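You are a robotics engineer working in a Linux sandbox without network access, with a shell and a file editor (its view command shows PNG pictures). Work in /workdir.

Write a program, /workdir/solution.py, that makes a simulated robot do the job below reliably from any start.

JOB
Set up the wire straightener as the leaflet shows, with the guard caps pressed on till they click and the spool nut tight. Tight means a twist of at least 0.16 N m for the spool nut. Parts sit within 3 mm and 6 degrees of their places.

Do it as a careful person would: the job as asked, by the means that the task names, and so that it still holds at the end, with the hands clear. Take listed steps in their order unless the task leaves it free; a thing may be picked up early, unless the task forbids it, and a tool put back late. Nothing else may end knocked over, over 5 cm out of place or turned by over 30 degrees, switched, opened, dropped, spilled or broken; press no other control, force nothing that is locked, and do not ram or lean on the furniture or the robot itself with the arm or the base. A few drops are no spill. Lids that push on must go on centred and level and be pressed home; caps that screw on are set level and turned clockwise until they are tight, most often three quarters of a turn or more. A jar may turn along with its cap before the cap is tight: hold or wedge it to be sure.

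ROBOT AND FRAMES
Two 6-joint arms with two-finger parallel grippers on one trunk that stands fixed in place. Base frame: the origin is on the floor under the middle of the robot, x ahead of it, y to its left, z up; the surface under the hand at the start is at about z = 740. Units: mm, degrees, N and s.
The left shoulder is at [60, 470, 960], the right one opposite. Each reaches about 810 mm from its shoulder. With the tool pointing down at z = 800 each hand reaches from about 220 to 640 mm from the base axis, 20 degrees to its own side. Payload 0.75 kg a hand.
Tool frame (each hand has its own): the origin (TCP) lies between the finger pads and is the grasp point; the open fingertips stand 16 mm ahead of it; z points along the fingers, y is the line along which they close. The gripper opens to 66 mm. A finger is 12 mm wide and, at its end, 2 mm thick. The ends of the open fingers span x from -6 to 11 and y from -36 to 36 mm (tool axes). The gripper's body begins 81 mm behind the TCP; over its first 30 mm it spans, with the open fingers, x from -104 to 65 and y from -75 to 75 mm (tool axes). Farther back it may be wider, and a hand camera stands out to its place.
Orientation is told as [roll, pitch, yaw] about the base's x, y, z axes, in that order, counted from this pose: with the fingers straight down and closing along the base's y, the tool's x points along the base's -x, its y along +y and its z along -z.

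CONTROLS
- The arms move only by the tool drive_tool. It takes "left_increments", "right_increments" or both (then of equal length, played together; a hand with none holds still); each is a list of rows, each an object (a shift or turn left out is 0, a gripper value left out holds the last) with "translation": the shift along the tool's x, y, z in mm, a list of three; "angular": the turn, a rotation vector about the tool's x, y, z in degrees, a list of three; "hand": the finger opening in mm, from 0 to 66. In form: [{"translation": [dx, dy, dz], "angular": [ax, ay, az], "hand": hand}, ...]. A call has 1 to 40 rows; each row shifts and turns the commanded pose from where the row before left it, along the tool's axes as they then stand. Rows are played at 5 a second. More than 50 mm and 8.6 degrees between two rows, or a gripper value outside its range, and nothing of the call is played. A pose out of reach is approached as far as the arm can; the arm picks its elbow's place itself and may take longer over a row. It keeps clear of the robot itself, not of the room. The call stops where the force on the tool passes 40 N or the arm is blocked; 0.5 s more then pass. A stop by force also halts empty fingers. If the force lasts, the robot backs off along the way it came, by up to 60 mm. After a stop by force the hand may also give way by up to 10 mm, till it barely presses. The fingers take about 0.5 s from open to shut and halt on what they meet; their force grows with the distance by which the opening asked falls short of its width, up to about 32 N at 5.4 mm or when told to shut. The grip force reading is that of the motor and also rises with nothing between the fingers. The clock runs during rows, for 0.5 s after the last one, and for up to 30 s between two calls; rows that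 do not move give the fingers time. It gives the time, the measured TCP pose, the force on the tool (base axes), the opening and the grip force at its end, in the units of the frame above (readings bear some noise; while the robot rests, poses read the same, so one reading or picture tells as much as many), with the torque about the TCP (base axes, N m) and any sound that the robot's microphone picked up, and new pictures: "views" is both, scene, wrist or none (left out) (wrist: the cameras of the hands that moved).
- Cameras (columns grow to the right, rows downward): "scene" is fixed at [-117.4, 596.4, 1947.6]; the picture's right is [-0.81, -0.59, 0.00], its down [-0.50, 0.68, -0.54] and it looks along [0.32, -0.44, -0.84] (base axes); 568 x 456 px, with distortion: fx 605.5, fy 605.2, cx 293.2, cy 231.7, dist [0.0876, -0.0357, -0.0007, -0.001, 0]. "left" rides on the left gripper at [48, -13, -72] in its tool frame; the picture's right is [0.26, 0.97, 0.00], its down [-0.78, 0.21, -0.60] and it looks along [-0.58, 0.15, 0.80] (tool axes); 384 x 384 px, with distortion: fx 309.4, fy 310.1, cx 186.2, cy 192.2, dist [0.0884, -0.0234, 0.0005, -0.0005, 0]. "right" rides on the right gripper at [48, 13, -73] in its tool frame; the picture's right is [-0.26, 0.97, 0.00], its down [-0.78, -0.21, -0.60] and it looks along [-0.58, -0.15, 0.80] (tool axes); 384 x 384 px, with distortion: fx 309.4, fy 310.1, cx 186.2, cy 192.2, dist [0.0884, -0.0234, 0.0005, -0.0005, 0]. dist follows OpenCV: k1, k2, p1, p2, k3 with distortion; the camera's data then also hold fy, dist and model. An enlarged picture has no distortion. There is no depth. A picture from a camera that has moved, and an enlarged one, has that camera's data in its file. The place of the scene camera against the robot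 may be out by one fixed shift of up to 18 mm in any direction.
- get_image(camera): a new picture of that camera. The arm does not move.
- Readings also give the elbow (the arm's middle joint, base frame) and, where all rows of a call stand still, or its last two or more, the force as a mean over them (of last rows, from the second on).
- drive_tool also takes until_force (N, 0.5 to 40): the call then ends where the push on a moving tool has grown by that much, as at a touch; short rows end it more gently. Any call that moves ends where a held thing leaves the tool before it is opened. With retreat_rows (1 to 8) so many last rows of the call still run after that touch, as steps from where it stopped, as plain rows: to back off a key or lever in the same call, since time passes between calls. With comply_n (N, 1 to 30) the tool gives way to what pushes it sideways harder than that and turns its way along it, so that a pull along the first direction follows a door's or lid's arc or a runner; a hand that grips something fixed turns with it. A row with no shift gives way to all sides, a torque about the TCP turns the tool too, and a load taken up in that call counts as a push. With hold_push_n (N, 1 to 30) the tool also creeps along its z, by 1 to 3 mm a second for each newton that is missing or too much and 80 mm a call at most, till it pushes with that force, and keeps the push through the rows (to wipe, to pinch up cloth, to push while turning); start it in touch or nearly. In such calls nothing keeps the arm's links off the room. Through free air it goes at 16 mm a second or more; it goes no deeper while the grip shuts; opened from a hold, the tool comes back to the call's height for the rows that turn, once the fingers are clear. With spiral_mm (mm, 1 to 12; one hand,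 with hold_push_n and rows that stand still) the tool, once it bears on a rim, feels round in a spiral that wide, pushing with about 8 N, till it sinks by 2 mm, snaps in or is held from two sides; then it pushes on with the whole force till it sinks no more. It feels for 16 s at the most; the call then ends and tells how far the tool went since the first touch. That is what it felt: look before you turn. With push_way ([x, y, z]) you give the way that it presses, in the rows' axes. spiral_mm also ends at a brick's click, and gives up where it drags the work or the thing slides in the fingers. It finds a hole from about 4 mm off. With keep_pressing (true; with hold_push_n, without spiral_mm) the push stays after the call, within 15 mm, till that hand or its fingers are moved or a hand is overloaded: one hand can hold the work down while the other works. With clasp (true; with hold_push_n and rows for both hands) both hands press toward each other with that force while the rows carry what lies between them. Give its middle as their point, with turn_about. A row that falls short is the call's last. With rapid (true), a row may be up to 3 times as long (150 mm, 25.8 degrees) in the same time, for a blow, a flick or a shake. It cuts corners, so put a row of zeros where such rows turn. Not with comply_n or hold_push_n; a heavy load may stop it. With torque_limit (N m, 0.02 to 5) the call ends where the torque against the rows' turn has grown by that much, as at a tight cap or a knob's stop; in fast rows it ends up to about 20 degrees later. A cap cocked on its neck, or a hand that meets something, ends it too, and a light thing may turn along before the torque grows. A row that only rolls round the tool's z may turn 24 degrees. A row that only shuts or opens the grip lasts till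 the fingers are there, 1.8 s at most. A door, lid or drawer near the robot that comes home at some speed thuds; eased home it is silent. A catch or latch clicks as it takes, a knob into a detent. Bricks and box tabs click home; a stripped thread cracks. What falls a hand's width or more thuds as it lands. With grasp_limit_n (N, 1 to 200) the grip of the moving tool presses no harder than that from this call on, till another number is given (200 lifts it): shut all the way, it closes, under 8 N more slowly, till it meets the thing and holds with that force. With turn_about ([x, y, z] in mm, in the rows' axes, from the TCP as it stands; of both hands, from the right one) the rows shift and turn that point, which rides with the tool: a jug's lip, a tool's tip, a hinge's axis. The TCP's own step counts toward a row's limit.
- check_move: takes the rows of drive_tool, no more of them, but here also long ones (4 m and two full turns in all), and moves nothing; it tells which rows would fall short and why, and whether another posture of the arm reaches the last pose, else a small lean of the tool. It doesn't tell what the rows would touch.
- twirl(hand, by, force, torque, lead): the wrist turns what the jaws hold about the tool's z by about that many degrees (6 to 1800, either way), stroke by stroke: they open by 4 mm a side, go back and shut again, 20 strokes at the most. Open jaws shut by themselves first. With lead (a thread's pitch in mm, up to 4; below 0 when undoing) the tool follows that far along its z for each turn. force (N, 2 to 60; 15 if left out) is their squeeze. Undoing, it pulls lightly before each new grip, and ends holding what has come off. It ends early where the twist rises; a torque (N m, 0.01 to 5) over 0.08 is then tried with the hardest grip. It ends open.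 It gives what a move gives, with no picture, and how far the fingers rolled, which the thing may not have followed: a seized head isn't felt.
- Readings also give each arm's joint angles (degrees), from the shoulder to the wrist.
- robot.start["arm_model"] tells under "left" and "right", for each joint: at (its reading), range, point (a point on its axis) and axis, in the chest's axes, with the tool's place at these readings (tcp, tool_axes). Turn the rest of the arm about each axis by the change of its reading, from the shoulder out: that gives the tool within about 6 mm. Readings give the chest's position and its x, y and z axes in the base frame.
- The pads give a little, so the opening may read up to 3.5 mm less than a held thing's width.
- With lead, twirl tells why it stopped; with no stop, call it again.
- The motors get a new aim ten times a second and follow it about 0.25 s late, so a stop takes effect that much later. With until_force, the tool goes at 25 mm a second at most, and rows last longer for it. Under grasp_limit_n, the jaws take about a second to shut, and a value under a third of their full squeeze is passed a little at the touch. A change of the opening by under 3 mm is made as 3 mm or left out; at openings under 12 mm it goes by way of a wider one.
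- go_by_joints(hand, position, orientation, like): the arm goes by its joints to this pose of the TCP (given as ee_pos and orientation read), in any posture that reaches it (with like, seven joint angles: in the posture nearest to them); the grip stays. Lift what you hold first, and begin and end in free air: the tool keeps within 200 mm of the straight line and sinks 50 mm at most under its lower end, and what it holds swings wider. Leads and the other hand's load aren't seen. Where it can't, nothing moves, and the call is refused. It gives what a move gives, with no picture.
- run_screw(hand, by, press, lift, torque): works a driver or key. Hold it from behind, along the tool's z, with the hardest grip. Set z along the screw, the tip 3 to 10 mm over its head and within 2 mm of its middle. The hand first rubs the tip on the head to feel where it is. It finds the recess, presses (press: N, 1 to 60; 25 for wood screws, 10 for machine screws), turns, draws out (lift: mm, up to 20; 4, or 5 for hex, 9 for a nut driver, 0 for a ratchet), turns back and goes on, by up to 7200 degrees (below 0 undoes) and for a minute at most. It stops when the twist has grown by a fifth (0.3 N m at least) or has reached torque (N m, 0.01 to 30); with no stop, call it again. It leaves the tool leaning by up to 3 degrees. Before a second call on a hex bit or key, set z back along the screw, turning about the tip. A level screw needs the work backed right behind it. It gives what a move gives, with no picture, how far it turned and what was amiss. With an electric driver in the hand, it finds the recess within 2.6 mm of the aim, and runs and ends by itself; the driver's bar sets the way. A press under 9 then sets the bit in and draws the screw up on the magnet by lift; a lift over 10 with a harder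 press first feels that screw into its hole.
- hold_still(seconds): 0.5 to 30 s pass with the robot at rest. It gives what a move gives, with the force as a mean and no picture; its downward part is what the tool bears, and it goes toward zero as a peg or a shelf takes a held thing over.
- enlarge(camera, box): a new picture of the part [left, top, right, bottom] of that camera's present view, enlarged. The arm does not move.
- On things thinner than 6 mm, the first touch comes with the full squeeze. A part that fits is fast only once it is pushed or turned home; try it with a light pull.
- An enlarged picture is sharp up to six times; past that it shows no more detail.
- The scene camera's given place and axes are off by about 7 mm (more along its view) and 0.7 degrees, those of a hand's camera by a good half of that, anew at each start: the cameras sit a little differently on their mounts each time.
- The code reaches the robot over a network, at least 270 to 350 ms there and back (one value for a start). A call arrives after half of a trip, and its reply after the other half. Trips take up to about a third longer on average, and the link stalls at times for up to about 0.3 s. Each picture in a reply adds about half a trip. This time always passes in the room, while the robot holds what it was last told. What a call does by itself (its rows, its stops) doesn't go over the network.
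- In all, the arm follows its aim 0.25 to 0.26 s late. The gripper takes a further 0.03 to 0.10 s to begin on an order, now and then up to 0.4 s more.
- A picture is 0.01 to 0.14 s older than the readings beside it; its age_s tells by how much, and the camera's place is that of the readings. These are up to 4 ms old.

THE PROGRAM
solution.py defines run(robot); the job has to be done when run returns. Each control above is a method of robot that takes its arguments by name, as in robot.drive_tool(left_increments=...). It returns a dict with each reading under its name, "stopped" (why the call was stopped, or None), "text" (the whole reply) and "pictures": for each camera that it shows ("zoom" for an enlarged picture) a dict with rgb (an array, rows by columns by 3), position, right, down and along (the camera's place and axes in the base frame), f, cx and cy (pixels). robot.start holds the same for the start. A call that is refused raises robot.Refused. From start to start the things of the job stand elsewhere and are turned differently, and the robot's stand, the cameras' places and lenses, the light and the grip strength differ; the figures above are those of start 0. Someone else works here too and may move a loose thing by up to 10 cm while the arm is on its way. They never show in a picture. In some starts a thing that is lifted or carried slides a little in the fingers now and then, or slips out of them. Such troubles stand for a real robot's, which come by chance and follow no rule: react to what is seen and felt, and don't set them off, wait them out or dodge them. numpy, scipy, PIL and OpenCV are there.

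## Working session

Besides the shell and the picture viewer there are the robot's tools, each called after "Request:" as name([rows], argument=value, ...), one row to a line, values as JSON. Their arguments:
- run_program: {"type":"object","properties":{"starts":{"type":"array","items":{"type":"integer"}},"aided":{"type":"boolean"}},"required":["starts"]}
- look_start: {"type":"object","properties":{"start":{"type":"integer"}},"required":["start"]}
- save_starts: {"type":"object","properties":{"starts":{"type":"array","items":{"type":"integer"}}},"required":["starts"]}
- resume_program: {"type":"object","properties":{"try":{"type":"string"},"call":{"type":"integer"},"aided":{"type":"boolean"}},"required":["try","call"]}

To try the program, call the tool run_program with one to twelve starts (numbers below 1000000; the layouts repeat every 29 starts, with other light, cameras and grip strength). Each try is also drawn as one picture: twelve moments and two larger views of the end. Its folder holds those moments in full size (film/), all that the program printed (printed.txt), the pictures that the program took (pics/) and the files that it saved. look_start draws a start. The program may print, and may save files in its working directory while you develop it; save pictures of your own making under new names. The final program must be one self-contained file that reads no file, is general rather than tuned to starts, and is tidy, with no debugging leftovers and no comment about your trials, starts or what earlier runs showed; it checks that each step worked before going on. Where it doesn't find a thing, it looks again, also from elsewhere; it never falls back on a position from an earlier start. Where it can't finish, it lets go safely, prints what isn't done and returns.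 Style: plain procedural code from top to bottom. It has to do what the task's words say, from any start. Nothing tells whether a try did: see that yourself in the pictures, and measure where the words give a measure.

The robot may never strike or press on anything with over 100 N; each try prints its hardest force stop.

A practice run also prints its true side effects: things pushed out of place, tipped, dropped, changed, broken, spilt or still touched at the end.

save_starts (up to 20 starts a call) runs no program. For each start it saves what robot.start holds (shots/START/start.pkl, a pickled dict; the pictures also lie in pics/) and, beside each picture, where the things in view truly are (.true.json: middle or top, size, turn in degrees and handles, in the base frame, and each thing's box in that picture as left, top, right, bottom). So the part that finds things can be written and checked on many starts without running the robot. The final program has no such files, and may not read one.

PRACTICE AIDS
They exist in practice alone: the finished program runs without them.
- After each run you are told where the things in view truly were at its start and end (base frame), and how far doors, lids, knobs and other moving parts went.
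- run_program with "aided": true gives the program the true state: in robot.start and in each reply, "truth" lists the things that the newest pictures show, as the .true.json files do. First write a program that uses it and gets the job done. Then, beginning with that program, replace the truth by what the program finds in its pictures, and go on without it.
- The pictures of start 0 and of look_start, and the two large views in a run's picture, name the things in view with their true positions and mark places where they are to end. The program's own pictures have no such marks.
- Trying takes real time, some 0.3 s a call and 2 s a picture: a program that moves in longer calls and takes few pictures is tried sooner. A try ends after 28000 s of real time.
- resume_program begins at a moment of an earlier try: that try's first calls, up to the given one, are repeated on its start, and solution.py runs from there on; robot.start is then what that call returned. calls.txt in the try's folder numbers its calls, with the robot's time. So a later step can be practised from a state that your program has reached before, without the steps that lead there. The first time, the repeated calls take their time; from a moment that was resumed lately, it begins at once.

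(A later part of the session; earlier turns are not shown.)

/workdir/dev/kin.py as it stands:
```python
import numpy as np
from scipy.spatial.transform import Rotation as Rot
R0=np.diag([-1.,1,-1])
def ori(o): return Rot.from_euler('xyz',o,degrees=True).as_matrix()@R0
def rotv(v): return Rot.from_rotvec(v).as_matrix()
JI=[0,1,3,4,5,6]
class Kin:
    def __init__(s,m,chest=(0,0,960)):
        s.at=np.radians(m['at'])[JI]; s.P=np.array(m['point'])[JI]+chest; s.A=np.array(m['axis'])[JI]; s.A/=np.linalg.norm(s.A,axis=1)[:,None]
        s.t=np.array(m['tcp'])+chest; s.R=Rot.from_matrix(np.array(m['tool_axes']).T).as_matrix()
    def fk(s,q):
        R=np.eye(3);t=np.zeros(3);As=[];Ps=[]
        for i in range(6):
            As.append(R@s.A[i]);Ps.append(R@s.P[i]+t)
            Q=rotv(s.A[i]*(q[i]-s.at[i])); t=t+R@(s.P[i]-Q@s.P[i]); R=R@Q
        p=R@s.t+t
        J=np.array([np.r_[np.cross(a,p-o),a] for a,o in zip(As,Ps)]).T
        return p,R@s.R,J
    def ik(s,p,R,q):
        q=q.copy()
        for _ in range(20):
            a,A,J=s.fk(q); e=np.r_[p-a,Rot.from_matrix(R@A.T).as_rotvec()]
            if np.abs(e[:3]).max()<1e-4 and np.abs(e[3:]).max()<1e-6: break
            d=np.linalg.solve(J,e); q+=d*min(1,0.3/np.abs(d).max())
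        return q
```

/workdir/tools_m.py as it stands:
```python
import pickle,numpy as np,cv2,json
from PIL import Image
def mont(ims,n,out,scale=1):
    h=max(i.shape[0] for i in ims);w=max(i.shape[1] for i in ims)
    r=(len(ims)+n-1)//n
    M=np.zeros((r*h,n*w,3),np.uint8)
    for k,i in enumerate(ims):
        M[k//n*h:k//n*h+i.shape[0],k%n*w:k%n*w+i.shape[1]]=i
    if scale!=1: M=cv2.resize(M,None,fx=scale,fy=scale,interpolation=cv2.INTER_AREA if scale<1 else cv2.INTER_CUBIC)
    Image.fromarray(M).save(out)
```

View /workdir/tmp/a.png

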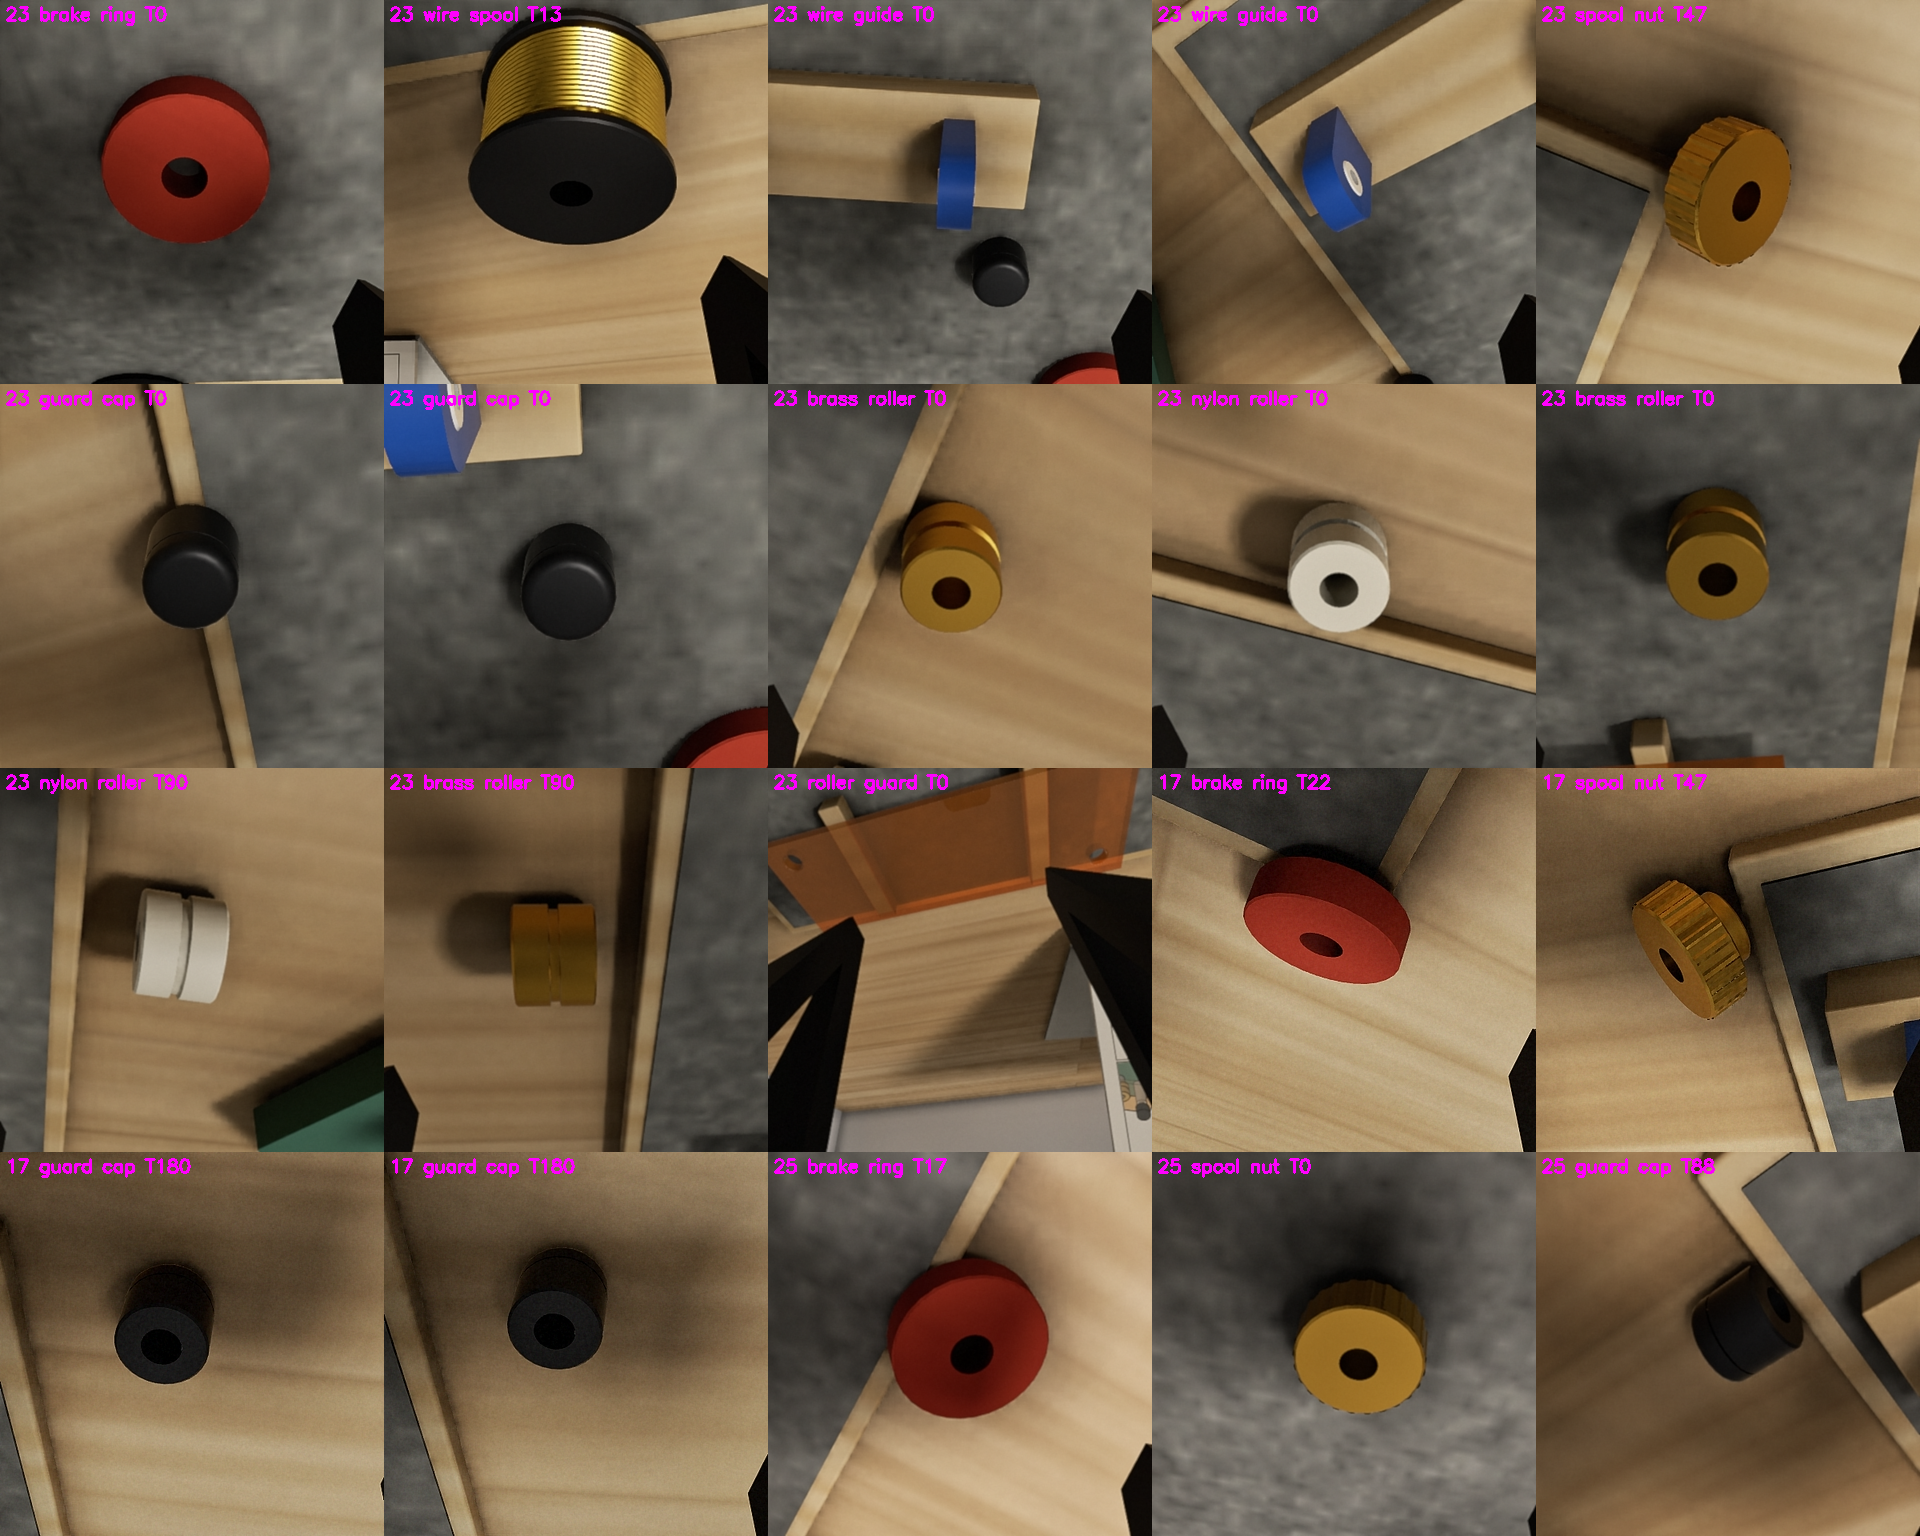

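View /workdir/tmp/b.png

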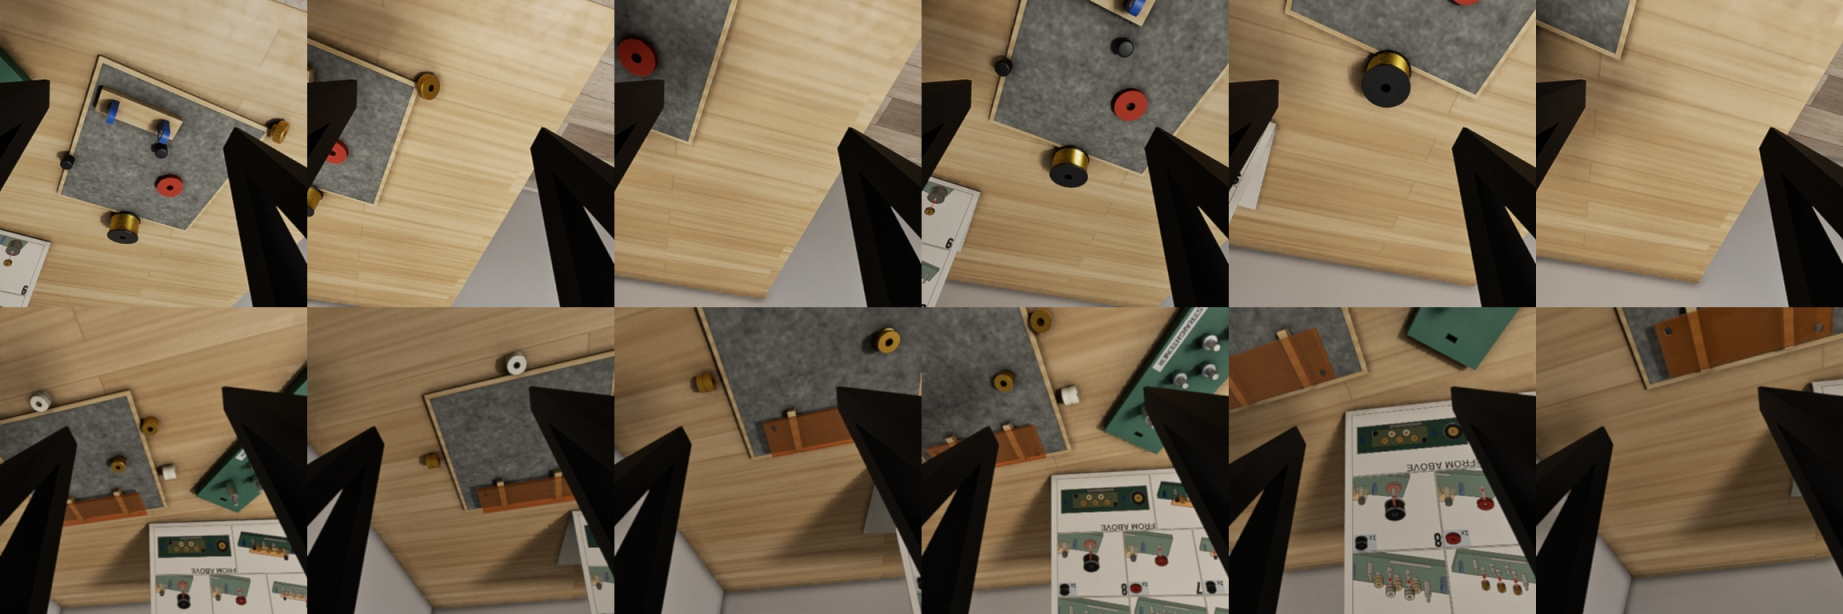

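```bash
cd /workdir
cat > dev/v0.py <<'E'
import cv2
import numpy as np
from scipy.spatial.transform import Rotation

def unit(v):
    v = np.asarray(v, float)
    return v / (np.linalg.norm(v, axis=-1, keepdims=True) + 1e-12)

def frame(rot=None, pos=(0, 0, 0)):
    out = np.eye(4)
    if rot is not None:
        out[:3, :3] = rot
    out[:3, 3] = pos
    return out

def turn(vec):
    return cv2.Rodrigues(np.asarray(vec, float))[0]

def turn_of(rot):
    return Rotation.from_matrix(rot[:3, :3]).as_rotvec()

def inv(t):
    return frame(t[:3, :3].T, -t[:3, :3].T @ t[:3, 3])

def carry(t, pts):
    return np.asarray(pts, float) @ t[:3, :3].T + t[:3, 3]

def nudge(t, d):
    return t @ frame(turn(d[3:]), d[:3])

def gap(a, b):
    d = inv(a) @ b
    return np.r_[d[:3, 3], turn_of(d)]

def pixels(pic, pts):
    z = np.maximum(pts[..., 2:], 1.0)
    return pts[..., :2] / z * pic["f"] + pic["c"]

def sample(img, uv):
    flat = np.float32(uv).reshape(-1, uv.shape[-2], 2)
    out = cv2.remap(img, flat, None, cv2.INTER_LINEAR, borderMode=cv2.BORDER_REPLICATE)
    return out.reshape(uv.shape[:-1] + img.shape[2:])

def edge_rows(pts, along, outward, tint, weight=1.0):
    n = len(pts)
    return np.hstack([pts] + [np.broadcast_to(v, (n, 3)) for v in (along, outward, tint)] + [np.full((n, 1), weight)])

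def line_edge(a, b, outward, tint, step, weight=1.0):
    a, b = np.array(a, float), np.array(b, float)
    n = max(2, int(np.linalg.norm(b - a) / step))
    return edge_rows(a + np.outer((np.arange(n) + 0.5) / n, b - a), unit(b - a), outward, tint, weight)

def circle_edge(centre, radius, n, tint, weight=1.0):
    phi = (np.arange(n) + 0.5) * 2 * np.pi / n
    out = np.c_[np.cos(phi), np.sin(phi), np.zeros(n)]
    return edge_rows(centre + radius * out, np.c_[-out[:, 1], out[:, 0], out[:, 2]], out, tint, weight)

def box_edges(x, y, z, hx, hy, tint, step, weight=1.0):
    return [line_edge((x + a * hx - b * hx, y + b * hy + a * hy, z), (x + a * hx + b * hx, y + b * hy - a * hy, z), (a, b, 0), tint, step, weight)
            for a, b in ((1, 0), (-1, 0), (0, 1), (0, -1))]

def hidden(pts, eye, drums):
    """Which points an upright drum (x, y, radius, foot, top) hides from the eye."""
    out = np.zeros(len(pts), bool)
    ray = eye - pts
    dz = np.where(np.abs(ray[:, 2]) < 1e-6, 1e-6, ray[:, 2])
    flat = (ray[:, :2] ** 2).sum(1) + 1e-9
    for x, y, r, z0, z1 in drums:
        ta, tb = (z0 - pts[:, 2]) / dz, (z1 - pts[:, 2]) / dz
        lo, hi = np.maximum(np.minimum(ta, tb), 0), np.minimum(np.maximum(ta, tb), 1)
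        rel = pts[:, :2] - (x, y)
        t = np.clip(-(rel * ray[:, :2]).sum(1) / flat, lo, hi)
        out |= (hi > lo) & (((rel + t[:, None] * ray[:, :2]) ** 2).sum(1) < r * r)
    return out

def view_edges(pic, pose, rows):
    """Edges in the picture: which are in view, their pixels and their outward normals."""
    pts = carry(pose, rows[:, :3])
    uv = pixels(pic, pts)
    along = unit(pixels(pic, pts + 0.1 * rows[:, 3:6] @ pose[:3, :3].T) - uv)
    normal = along[:, ::-1] * (1, -1)
    side = ((pixels(pic, pts + 0.1 * rows[:, 6:9] @ pose[:3, :3].T) - uv) * normal).sum(1)
    normal *= np.where(side < 0, -1, 1)[:, None]
    h, w = pic["free"].shape
    keep = (pts[:, 2] > 20) & (uv > 3).all(1) & (uv < (w - 4, h - 4)).all(1)
    keep[keep] = pic["free"][uv[keep, 1].astype(int), uv[keep, 0].astype(int)] > 0
    return keep, uv, normal

def edge_strength(pic, uv, normal, tint):
    """Contrast across each edge, at pixels uv (edges by places by 2)."""
    step = -(sample(pic["gx"], uv) * normal[:, None, :1] + sample(pic["gy"], uv) * normal[:, None, 1:])
    signed = np.maximum((step * unit(tint)[:, None]).sum(2), 0)
    return np.where(np.abs(tint).sum(1)[:, None] > 0, signed, np.linalg.norm(step, axis=2))

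def prepare(rgb, f, c):
    img = np.float32(rgb)
    soft = cv2.GaussianBlur(np.log(img + 12) * 100, (0, 0), 1.0)
    return {"rgb": img, "f": f, "c": np.array(c, float), "free": np.ones(rgb.shape[:2], np.uint8),
            "gx": cv2.Sobel(soft, -1, 1, 0, scale=1 / 8), "gy": cv2.Sobel(soft, -1, 0, 1, scale=1 / 8)}

def slopes(pic, pose, pts, normal):
    """How far each edge moves along its normal for a small move of the model."""
    cam = carry(pose, pts)
    g = np.c_[normal, -(normal * cam[:, :2]).sum(1) / cam[:, 2]] * pic["f"] / cam[:, 2:] @ pose[:3, :3]
    return np.c_[g, np.cross(pts, g)]

def match(pic, uv, normal, tint, reach):
    steps = np.arange(-np.ceil(2 * reach + 1), np.ceil(2 * reach + 1) + 0.1, 0.5)
    power = edge_strength(pic, uv[:, None] + steps[:, None] * normal[:, None], normal, tint)
    peak = (power[:, 1:-1] >= power[:, :-2]) & (power[:, 1:-1] > power[:, 2:])
    mid = power[:, 1:-1]
    worth = peak * mid / (mid + 8) * np.exp(-0.5 * (steps[1:-1] / (1.3 * reach)) ** 2)
    k = worth.argmax(1) + 1
    i = np.arange(len(k))
    wide = cv2.blur(np.float32(power), (3, 1))
    a, b, c = wide[i, k - 1], wide[i, k], wide[i, k + 1]
    off = steps[k] + 0.5 * np.clip(0.5 * (a - c) / np.minimum(a - 2 * b + c, -1e-6), -1, 1)
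    strong = power[i, k] ** 2
    return off, (worth.max(1) > 0) * strong / (strong + 6)

def fit(pic, model, pose, spread, reach, prior=None):
    """Fit a model's edges to a picture. Poses are in the camera's frame, spread in the model's."""
    prior = pose if prior is None else prior
    stiff = np.diag(1 / np.asarray(spread, float) ** 2) if np.ndim(spread) == 1 else np.linalg.inv(spread)
    for radius in [r for r in (16, 11, 8, 5.5, 4, 2.8, 2) if r < reach] + [1.5, 1.5]:
        rows = model(inv(pose)[:3, 3])
        keep, uv, normal = view_edges(pic, pose, rows)
        if keep.sum() < 8:
            return {"pose": prior, "score": 0.0, "count": 0, "info": np.zeros((6, 6))}
        rows, uv, normal = rows[keep], uv[keep], normal[keep]
        off, trust = match(pic, uv, normal, rows[:, 9:12], radius)
        jac = slopes(pic, pose, rows[:, :3], normal)
        move = np.zeros(6)
        for width in (1.0, 0.7, 0.5, 0.45):
            w = trust * rows[:, 12] / (1 + ((off - jac @ move) / (width * radius)) ** 2) ** 2
            info = jac.T @ (jac * w[:, None]) / (0.5 * radius) ** 2
            move = np.linalg.solve(info + stiff, jac.T @ (w * off) / (0.5 * radius) ** 2 + stiff @ gap(pose, prior))
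        pose = nudge(pose, move)
    good = trust * np.exp(-0.5 * ((off - jac @ move) / 1.2) ** 2)
    return {"pose": pose, "score": float(good @ rows[:, 12] / rows[:, 12].sum()), "count": float(good.sum()), "info": info,
            "dbg": (keep, uv, normal, off, w, jac, move)}

def seek(pic, model, pose, reach, twists=(0,), scales=(1,)):
    """Slide, twist and scale a model over the picture to where its edges fit best."""
    rows = model(inv(pose)[:3, 3])
    keep, uv, normal = view_edges(pic, pose, rows)
    if keep.sum() < 8:
        return pose
    pick = np.flatnonzero(keep)[::max(1, keep.sum() // 120)]
    rows, uv, normal = rows[pick], uv[pick], normal[pick]
    pitch = max(1.5, reach / 14)
    blur = {k: cv2.GaussianBlur(pic[k] * pic["free"][..., None], (0, 0), pitch * 0.7) * pitch for k in ("gx", "gy")}
    line = np.arange(-np.ceil(reach / pitch), np.ceil(reach / pitch) + 1) * pitch
    shifts = np.stack(np.meshgrid(line, line), -1).reshape(-1, 2)
    mid = carry(pose, rows[:, :3].mean(0))
    best = (-1, pose)
    for twist in twists:
        for scale in scales:
            spin = turn(unit(mid) * np.radians(twist))
            moved = frame(spin, mid / scale - spin @ mid) @ pose
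            _, uv, normal = view_edges(pic, moved, rows)
            power = edge_strength(blur, uv[:, None] + shifts, normal, rows[:, 9:12])
            total = rows[:, 12] @ (power / (power + 8)) * (1 - 0.1 * (shifts ** 2).sum(1) / reach ** 2)
            if total.max() > best[0]:
                aim = unit(np.r_[pixels(pic, mid) + shifts[total.argmax()] - pic["c"], pic["f"]])
                best = (total.max(), frame(turn(np.cross(unit(mid), aim))) @ moved)
    return best[1]
E
cat > dev/off.py <<'E'
import sys,pickle,json;sys.path[:0]=['/workdir','/workdir/dev']
from v0 import *
from kin import ori,Kin,JI
from tools_m import mont
np.set_printoptions(precision=2,suppress=True,linewidth=180)
def load(path):
    L=pickle.load(open(path+'/log.pkl','rb')); last={}; out=[]
    for i,(n,k,o) in enumerate(L):
        if n=='truth': continue
        last.update({a:b for a,b in o.items() if a!='pictures'})
        if n=='enlarge' and k['camera']!='scene':
            z=o['pictures']['zoom'];h=k['camera']
            p=prepare(z['rgb'],z['f'],(z['cx'],z['cy']))
            p.update(i=i,h=h,tag=k.get('tag'),C=frame(Rotation.from_matrix(np.array([z['right'],z['down'],z['along']]).T).as_matrix(),z['position']),E=frame(ori(last[h+'_orientation']),last[h+'_ee_pos']),q=np.array(last[h+'_joint angles'])[JI],w=last[h+'_gripper_width'],F=last[h+'_wrist_force'],Tq=last[h+'_ft_torque'])
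            out.append(p)
    return L,out
def draw(pic,pose,rows,res=None,s=2,gam=1):
    im=cv2.resize(np.uint8((pic['rgb']/255)**gam*255),None,fx=s,fy=s,interpolation=cv2.INTER_CUBIC)
    keep,uv,n=view_edges(pic,pose,rows)
    for u in uv[keep]: cv2.circle(im,tuple(np.int32((u*s+(s-1)/2)*16)),14,(255,0,255),-1,cv2.LINE_AA,4)
    return im
def darkmask(p):
    m=np.uint8(cv2.GaussianBlur(p['rgb'].max(2),(0,0),1.5)<45); n,l,st,_=cv2.connectedComponentsWithStats(m)
    big=np.isin(l,[i for i in range(1,n) if st[i,4]>3000])
    p['free']=1-cv2.dilate(np.uint8(big),np.ones((9,9),np.uint8))
E
cat > dev/cal_base.py <<'E'
from off import *
G=dict(hx=160,hy=45,lx=9,ly=-36,lhx=50,lhy=5,s1=-74,s2=142,sy=0,shx=3.2,shy=6.5,
 p1x=-13,p1y=11,p2x=31,p2y=11,p3x=75,p3y=11,p4x=9,p4y=-11,p5x=53,p5y=-11,pr=7,pz=14,tr=2.8,tz=32,
 g1x=-41,g1y=18,g2x=103,g2y=-18,gr=7,gz=36,gtr=2.8,gtz=54,spx=-128,spy=0,sr=2.8,sz=61)
def rowsall(g,eye):
    W=(1,0.3,0.5)
    R=[]
    for e in box_edges(0,0,0,g['hx'],g['hy'],(-1,0.3,0),3.0001):
        if (eye-e[0,:3])@e[0,6:9]>0: e[:,9:12]=(0,1,1); e[:,12]=0.3
        R.append(e)
    def bx(x,y,hx,hy,t,n1,n2):
        return [edge_rows(np.array([x+a*hx,y+b*hy,0])+np.outer((np.arange(n)+1)/(n+1)*2-1,[b*hx,a*hy,0]),(b,a,0),(a,b,0),t) for a,b,n in ((1,0,n2),(-1,0,n2),(0,1,n1),(0,-1,n1))]
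    R+=bx(g['lx'],g['ly'],g['lhx'],g['lhy'],W,30,4)
    for s in('s1','s2'): R+=bx(g[s],g['sy'],g['shx'],g['shy'],(0,-1,-1),3,6)
    D=[]
    for i in range(1,6):
        x,y=g[f'p{i}x'],g[f'p{i}y']
        R+=[circle_edge((x,y,g['pz']),g['pr'],24,W),circle_edge((x,y,g['tz']),g['tr'],12,W)]
        D+=[(x,y,7.6,0,g['pz']-.5),(x,y,4.7,g['pz'],g['tz']-.5)]
    for i in (1,2):
        x,y=g[f'g{i}x'],g[f'g{i}y']
        R+=[circle_edge((x,y,g['gz']),g['gr'],24,W),circle_edge((x,y,g['gtz']),g['gtr'],12,W)]
        D+=[(x,y,7.6,0,g['gz']-.5),(x,y,4.7,g['gz'],g['gtz']-.5)]
    R.append(circle_edge((g['spx'],g['spy'],g['sz']),g['sr'],12,W)); D.append((g['spx'],0,6,0,g['sz']-.5))
    R=np.vstack(R)
    return R,~hidden(R[:,:3],eye,D)
def model(eye):
    R,v=rowsall(G,eye); return R[v]
if __name__=='__main__':
    P=[]
    for s in (1,23,8,17,25,26):
        L,ps=load(f'runs/007_start{s}')
        b=[x for x in L[-1][2] if 'base' in x['name']][0]
        B=frame(turn([0,0,np.radians(b['yaw'])]),[*b['centre'][:2],756])
        for p in ps:
            if p['tag']=='base' and (p['h']=='left' or s in(1,23)):
                darkmask(p); p['B']=B;p['s']=s
                T=seek(p,model,inv(p['C'])@B,40,(-4,-2,0,2,4),(0.93,1,1.07))
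                p['r']=fit(p,model,T,[20,20,20,.1,.1,.1],9); P.append(p)
    keys=[k for k in G if k not in('hx','hy')]
    for it in range(7):
        H=np.eye(len(keys))*0.05;g=np.zeros(len(keys)); med=np.median([p['r']['score'] for p in P])
        for p in P:
            p['r']=r=fit(p,model,p['r']['pose'],[20,20,20,.1,.1,.1],5)
            if r['score']<med*0.9: continue
            T=r['pose'];eye=inv(T)[:3,3];R,v=rowsall(G,eye)
            keep,uv,n=view_edges(p,T,R); keep&=v; R=R[keep];uv=uv[keep];n=n[keep]
            rad=[5,5,4,3,2,1.5,1.5][it]
            off,tr=match(p,uv,n,R[:,9:12],rad); w=tr*R[:,12]/(1+(off/(rad*.6))**2)**2
            Jp=slopes(p,T,R[:,:3],n)
            Jg=np.array([(((rowsall({**G,k:G[k]+.01},eye)[0][keep,:3]-R[:,:3])/.01)*Jp[:,:3]).sum(1) for k in keys]).T
            A=np.linalg.solve(Jp.T@(Jp*w[:,None])+1e-4*np.eye(6),(Jp*w[:,None]).T); Jr=Jg-Jp@(A@Jg); o=off-Jp@(A@off)
            H+=Jr.T@(Jr*w[:,None]);g+=Jr.T@(w*o)
        d=np.linalg.solve(H,g)
        for k,x in zip(keys,d): G[k]+=x
        print(it,round(med,3),np.abs(d).max())
    print({k:round(float(v),2) for k,v in G.items()})
    print(np.array([p['r']['score'] for p in P]))
    mont([draw(p,p['r']['pose'],model(inv(p['r']['pose'])[:3,3]),s=2) for p in P[::10]],3,'tmp/a.png',0.75)
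E
time python3 dev/cal_base.py
```

```text
0 0.744 3.1217435472113606
1 0.744 1.6890858379081937
2 0.884 0.919657951844223
3 0.899 0.36504667506879673
4 0.908 0.29573487859444164
5 0.91 0.18707468047677556
6 0.91 0.10526383079119529
{'hx': 160.0, 'hy': 45.0, 'lx': 9.88, 'ly': -36.28, 'lhx': 50.48, 'lhy': 5.74, 's1': -72.32, 's2': 143.24, 'sy': -0.03, 'shx': 2.52, 'shy': 6.11, 'p1x': -12.19, 'p1y': 10.4, 'p2x': 32.08, 'p2y': 10.41, 'p3x': 76.3, 'p3y': 10.44, 'p4x': 9.95, 'p4y': -10.74, 'p5x': 54.16, 'p5y': -10.67, 'pr': 7.18, 'pz': 12.78, 'tr': 3.0, 'tz': 30.79, 'g1x': -40.35, 'g1y': 17.87, 'g2x': 104.52, 'g2y': -18.4, 'gr': 7.11, 'gz': 32.29, 'gtr': 2.42, 'gtz': 48.26, 'spx': -125.25, 'spy': 1.92, 'sr': 2.86, 'sz': 61.03}
[0.85 0.81 0.86 0.92 0.84 0.91 0.9  0.93 0.97 0.79 0.91 0.97 0.97 0.93 0.83 0.8  0.88 0.91 0.89 0.8  0.85 0.97 0.97 0.95 0.94 0.95 0.92 0.96 0.94 0.94 0.94 0.91 0.95 0.95 0.97
 0.85 0.88 0.93 0.88 0.63 0.86 0.89 0.8  0.93 0.83 0.86 0.81 0.88 0.88 0.95 0.96 0.95 0.75 0.94 0.8  0.95]
real	0m51.025s
user	0m50.803s
sys	0m1.997s
```

View /workdir/tmp/a.png

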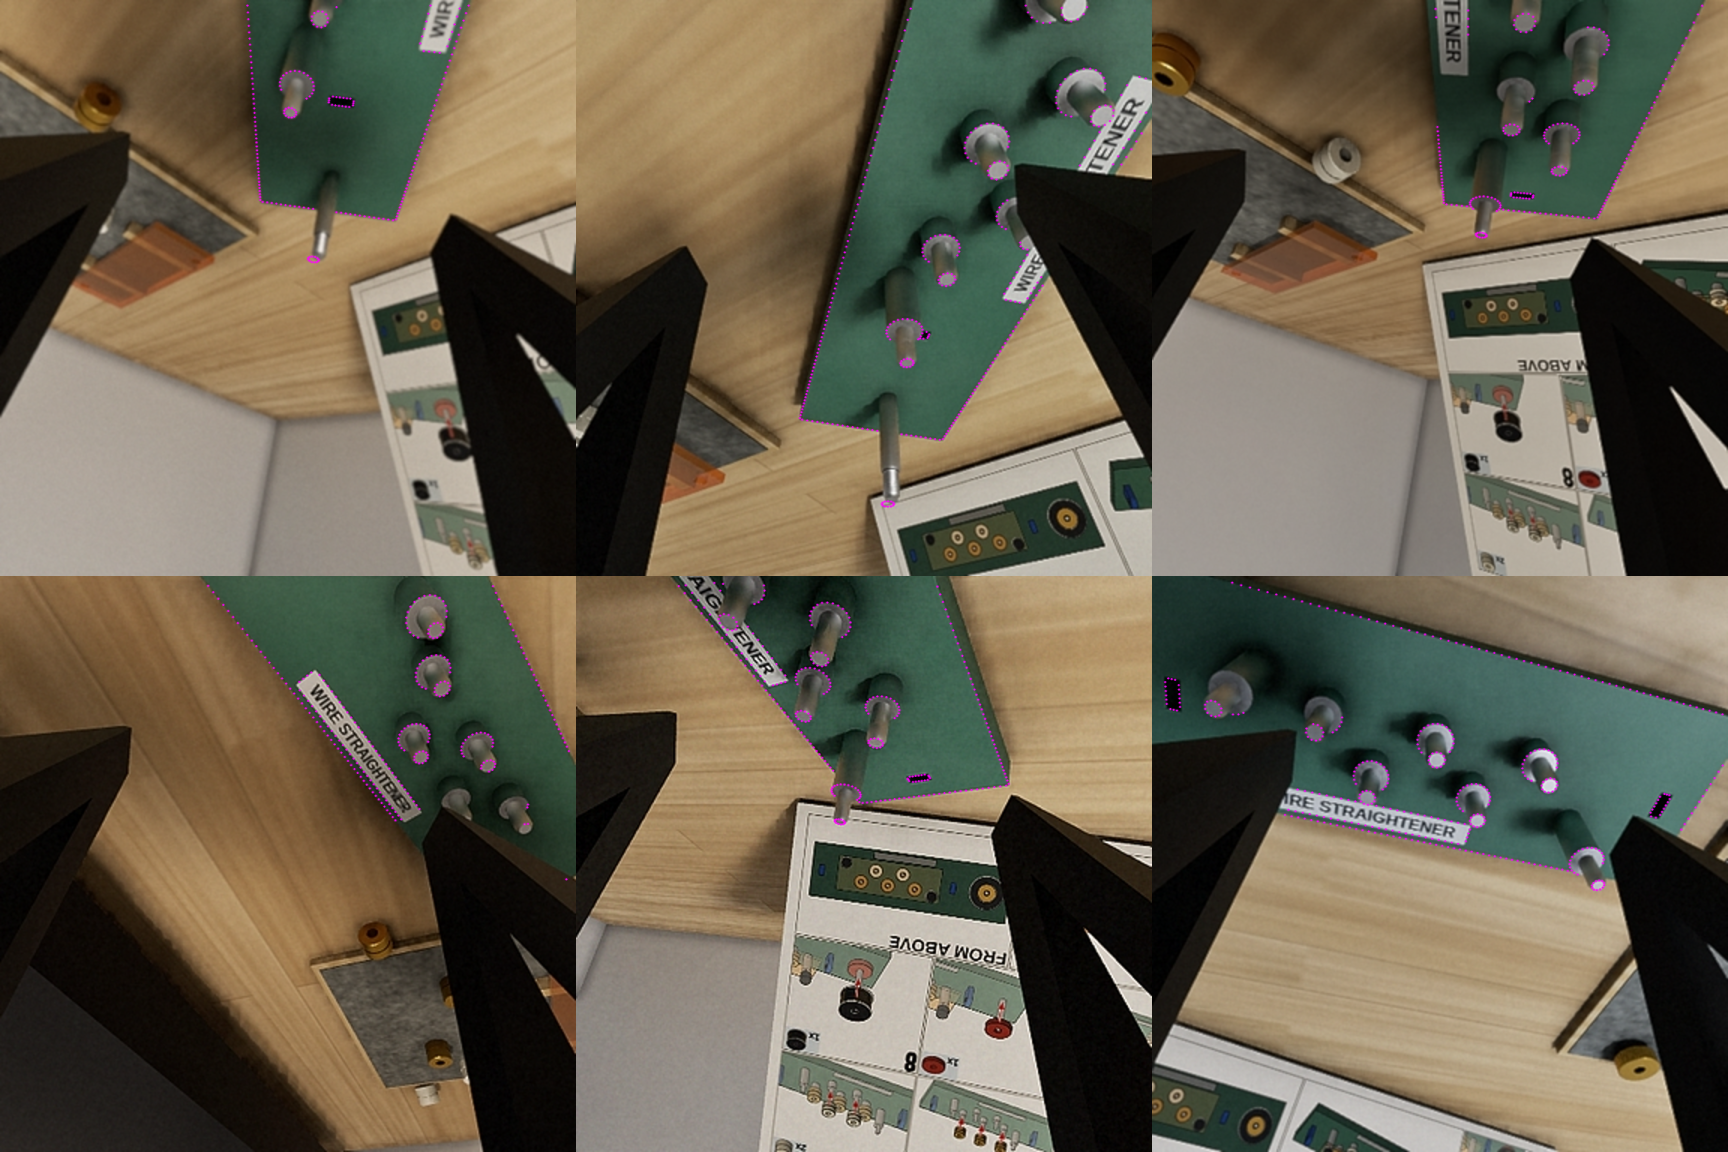

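```bash
cd /workdir; python3 - <<'E'
s=open('dev/v0.py').read()
s=s.replace('''    return np.where(np.abs(tint).sum(1)[:, None] > 0, signed, np.linalg.norm(step, axis=2))
''','''    return np.where(np.abs(tint).sum(1)[:, None] > 0, signed, np.linalg.norm(step, axis=2))
''')
s=s.replace('''    soft = cv2.GaussianBlur(np.log(img + 12) * 100, (0, 0), 1.0)
''','''    soft = cv2.GaussianBlur(img, (0, 0), 1.0)
''').replace('''            "gx": cv2.Sobel''','''            "gain": 100 / (cv2.GaussianBlur(img.mean(2), (0, 0), 5) + 12),
            "gx": cv2.Sobel''')
s=s.replace('''normal, tint)
    peak =''','''normal, tint) * sample(pic["gain"], uv[:, None])
    peak =''').replace('pic[k] * pic["free"][..., None]','pic[k] * (pic["gain"] * pic["free"])[..., None]')
open('dev/v0.py','w').write(s)
s=open('dev/cal_base.py').read()
a=s.index('G=dict');b=s.index('def rowsall')
s=s[:a]+"G={'hx': 160.0, 'hy': 45.0, 'lx': 10, 'ly': -36, 'lhx': 50, 'lhy': 5.5, 's1': -72, 's2': 142.5, 'sy': 0, 'shx': 2.7, 'shy': 6.2, 'p1x': -12., 'p1y': 10.5, 'p2x': 32, 'p2y': 10.5, 'p3x': 76, 'p3y': 10.5, 'p4x': 10, 'p4y': -10.5, 'p5x': 54, 'p5y': -10.5, 'pr': 7., 'pz': 12.5, 'tr': 2.8, 'tz': 30.5, 'g1x': -40, 'g1y': 18, 'g2x': 104, 'g2y': -18, 'gr': 7., 'gz': 32, 'gtr': 2.4, 'gtz': 48, 'spx': -125, 'spy': 0, 'sr': 2.8, 'sz': 58}\n"+s[b:]
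s=s.replace('756]','760]').replace("[5,5,4,3,2,1.5,1.5]","[3,3,2,2,1.5,1.5,1.5]")
s=s[:s.index("    mont(")]+"""    pickle.dump([{k:(p[k] if k!='r' else {a:b for a,b in p[k].items() if a!='dbg'}) for k in('s','h','r','B','C','E','q','F','Tq')} for p in P],open('tmp/basefits.pkl','wb'))
    for p in P[:35]:
        Ct=p['B']@inv(p['r']['pose']); Et=Ct@inv(p['C'])@p['E']; j=np.radians(p['q'][0])*(-1 if p['h']=='left' else 1); Z=turn([0,0,j])
        print(p['s'],p['h'],p['q'].round(0),'dp',Z.T@(Et[:3,3]-p['E'][:3,3]),'dr',Z.T@np.degrees(turn_of(Et[:3,:3]@p['E'][:3,:3].T)),round(p['r']['score'],2))
"""
open('dev/cal_base.py','w').write(s)
E
python3 dev/cal_base.py
```

```text
0 0.896 0.49171211358496814
1 0.893 0.362545134429365
2 0.902 0.1924177293883568
3 0.903 0.06489486196279877
4 0.902 0.05222181561225043
5 0.902 0.021238894018056783
6 0.902 0.00964532547082516
{'hx': 160.0, 'hy': 45.0, 'lx': 9.87, 'ly': -36.17, 'lhx': 50.32, 'lhy': 5.66, 's1': -72.17, 's2': 143.06, 'sy': -0.01, 'shx': 2.73, 'shy': 6.28, 'p1x': -12.16, 'p1y': 10.46, 'p2x': 32.02, 'p2y': 10.46, 'p3x': 76.15, 'p3y': 10.48, 'p4x': 9.94, 'p4y': -10.64, 'p5x': 54.07, 'p5y': -10.6, 'pr': 7.09, 'pz': 12.85, 'tr': 2.91, 'tz': 30.78, 'g1x': -40.25, 'g1y': 17.95, 'g2x': 104.3, 'g2y': -18.29, 'gr': 7.05, 'gz': 32.31, 'gtr': 2.37, 'gtz': 48.26, 'spx': -125.42, 'spy': 0.0, 'sr': 2.86, 'sz': 59.04}
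[0.86 0.78 0.82 0.93 0.83 0.92 0.9  0.93 0.98 0.79 0.91 0.98 0.97 0.94 0.82 0.8  0.88 0.91 0.88 0.8  0.83 0.98 0.97 0.96 0.97 0.95 0.93 0.97 0.95 0.95 0.95 0.91 0.95 0.96 0.81
 0.86 0.89 0.94 0.88 0.6  0.87 0.89 0.82 0.9  0.83 0.85 0.82 0.88 0.85 0.96 0.96 0.96 0.88 0.96 0.79 0.95]
1 left [ 53.  46.  51.   5.  57. -11.] dp [-1.6   6.08  1.93] dr [-3.9   0.88  2.28] 0.86
1 left [56. 46. 51. -1. 58.  2.] dp [-1.56  6.15  0.55] dr [-3.46  0.74  2.55] 0.78
1 left [ 56.  48.  53. -11.  55.  25.] dp [-2.75  7.67 -0.49] dr [-3.17  0.46  2.95] 0.82
1 left [ 51.  43.  61.   4.  60. -13.] dp [-1.46  4.79  1.84] dr [-3.84  0.99  2.83] 0.93
1 left [ 56.  47.  53.   3.  65. -12.] dp [-1.    4.35  1.48] dr [-3.39  0.94  2.65] 0.83
1 left [ 51.  49.  51.   5.  64. -19.] dp [-1.26  4.98  2.17] dr [-3.91  1.08  2.59] 0.92
1 left [52. 49. 52.  4. 54. -8.] dp [-1.51  6.47  1.76] dr [-3.81  0.87  2.54] 0.9
1 right [51. 29. 76. -5. 74. 66.] dp [-4.66 -4.2  -3.08] dr [ 2.22  1.56 -0.56] 0.93
1 right [ 43.  29.  81.   8.  63. -51.] dp [-3.88 -4.34 -2.21] dr [ 1.9   1.33 -0.49] 0.98
1 right [48. 42. 58. -4. 78. 62.] dp [-3.66 -4.16 -3.17] dr [ 2.24  1.65 -0.41] 0.79
1 right [53. 39. 70. -7. 70. 73.] dp [-4.96 -4.88 -3.65] dr [ 2.15  1.52 -0.83] 0.91
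1 right [47. 45. 56. -2. 73.  7.] dp [-4.19 -4.37 -3.13] dr [ 1.99  1.59 -0.38] 0.98
1 right [48. 37. 67. -5. 64. 21.] dp [-4.07 -4.87 -3.84] dr [ 1.99  1.59 -0.66] 0.97
1 right [52. 35. 69. -7. 73. 59.] dp [-4.95 -4.3  -3.43] dr [ 2.17  1.56 -0.64] 0.94
23 left [ 53.  48.  51. -11.  55.  24.] dp [ 3.61  3.91 -4.89] dr [-0.58 -0.48 -0.01] 0.82
23 left [ 54.  48.  52. -15.  54.  30.] dp [ 3.41  3.98 -4.01] dr [-0.67 -0.47 -0.05] 0.8
23 left [ 51.  45.  56.   5.  57. -12.] dp [ 5.28  1.52 -4.89] dr [-0.75 -0.26  0.08] 0.88
23 left [51. 46. 53.  2. 49. -4.] dp [ 5.87  2.12 -3.78] dr [-0.75 -0.34 -0.02] 0.91
23 left [48. 49. 53. -1. 47.  2.] dp [ 5.32  3.11 -3.64] dr [-0.99 -0.34  0.01] 0.88
23 left [53. 51. 52.  2. 48. -4.] dp [ 5.65  2.06 -4.15] dr [-0.69 -0.27  0.03] 0.8
23 left [52. 50. 51.  5. 47. -9.] dp [ 5.96  1.83 -4.1 ] dr [-0.67 -0.29  0.03] 0.83
23 right [ 41.  36.  75.  12.  50. -31.] dp [-7.05  1.26  4.52] dr [-2.18 -0.96  0.25] 0.98
23 right [45. 39. 63.  1. 66. -4.] dp [-4.54  2.57  7.46] dr [-2.97 -1.31 -0.26] 0.97
23 right [44. 33. 71. -4. 69. 31.] dp [-1.49  4.56  8.51] dr [-3.66 -1.37 -0.06] 0.96
23 right [ 40.  43.  52.   6.  83. -67.] dp [-3.44 -3.27  7.75] dr [-2.29 -0.29 -0.69] 0.97
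23 right [43. 40. 66. -2. 68. 24.] dp [-2.23  3.6   8.32] dr [-3.5  -1.38  0.02] 0.95
23 right [47. 33. 79. -8. 56. 31.] dp [-2.48  5.9   7.98] dr [-3.41 -1.5   0.29] 0.93
23 right [44. 40. 64. -0. 58. -0.] dp [-5.35  3.71  6.77] dr [-2.82 -1.34 -0.12] 0.97
8 left [ 52.  29.  81.  10.  56. -34.] dp [-4.82  2.9   1.24] dr [ 0.44  0.23 -3.05] 0.95
8 left [ 52.  31.  76.  12.  64. -53.] dp [-4.74  3.36  1.38] dr [ 0.09  0.15 -3.19] 0.95
8 left [ 53.  34.  68.   5.  76. -72.] dp [-4.52  4.02  1.97] dr [-0.37  0.54 -3.19] 0.95
8 left [ 49.  34.  80.  20.  51. -52.] dp [-4.41  3.24  1.25] dr [ 0.35 -0.13 -3.09] 0.91
8 left [58. 32. 74. -8. 59. 29.] dp [-4.06  1.39  1.4 ] dr [ 0.92  1.06 -2.79] 0.95
8 left [56. 32. 73. -2. 66. 15.] dp [-4.14  1.53  1.45] dr [ 0.59  0.73 -3.02] 0.96
8 left [ 48.  38.  64.  21.  72. -76.] dp [ 7.09 -7.52  6.83] dr [ 3.57  1.74 -4.31] 0.81
```

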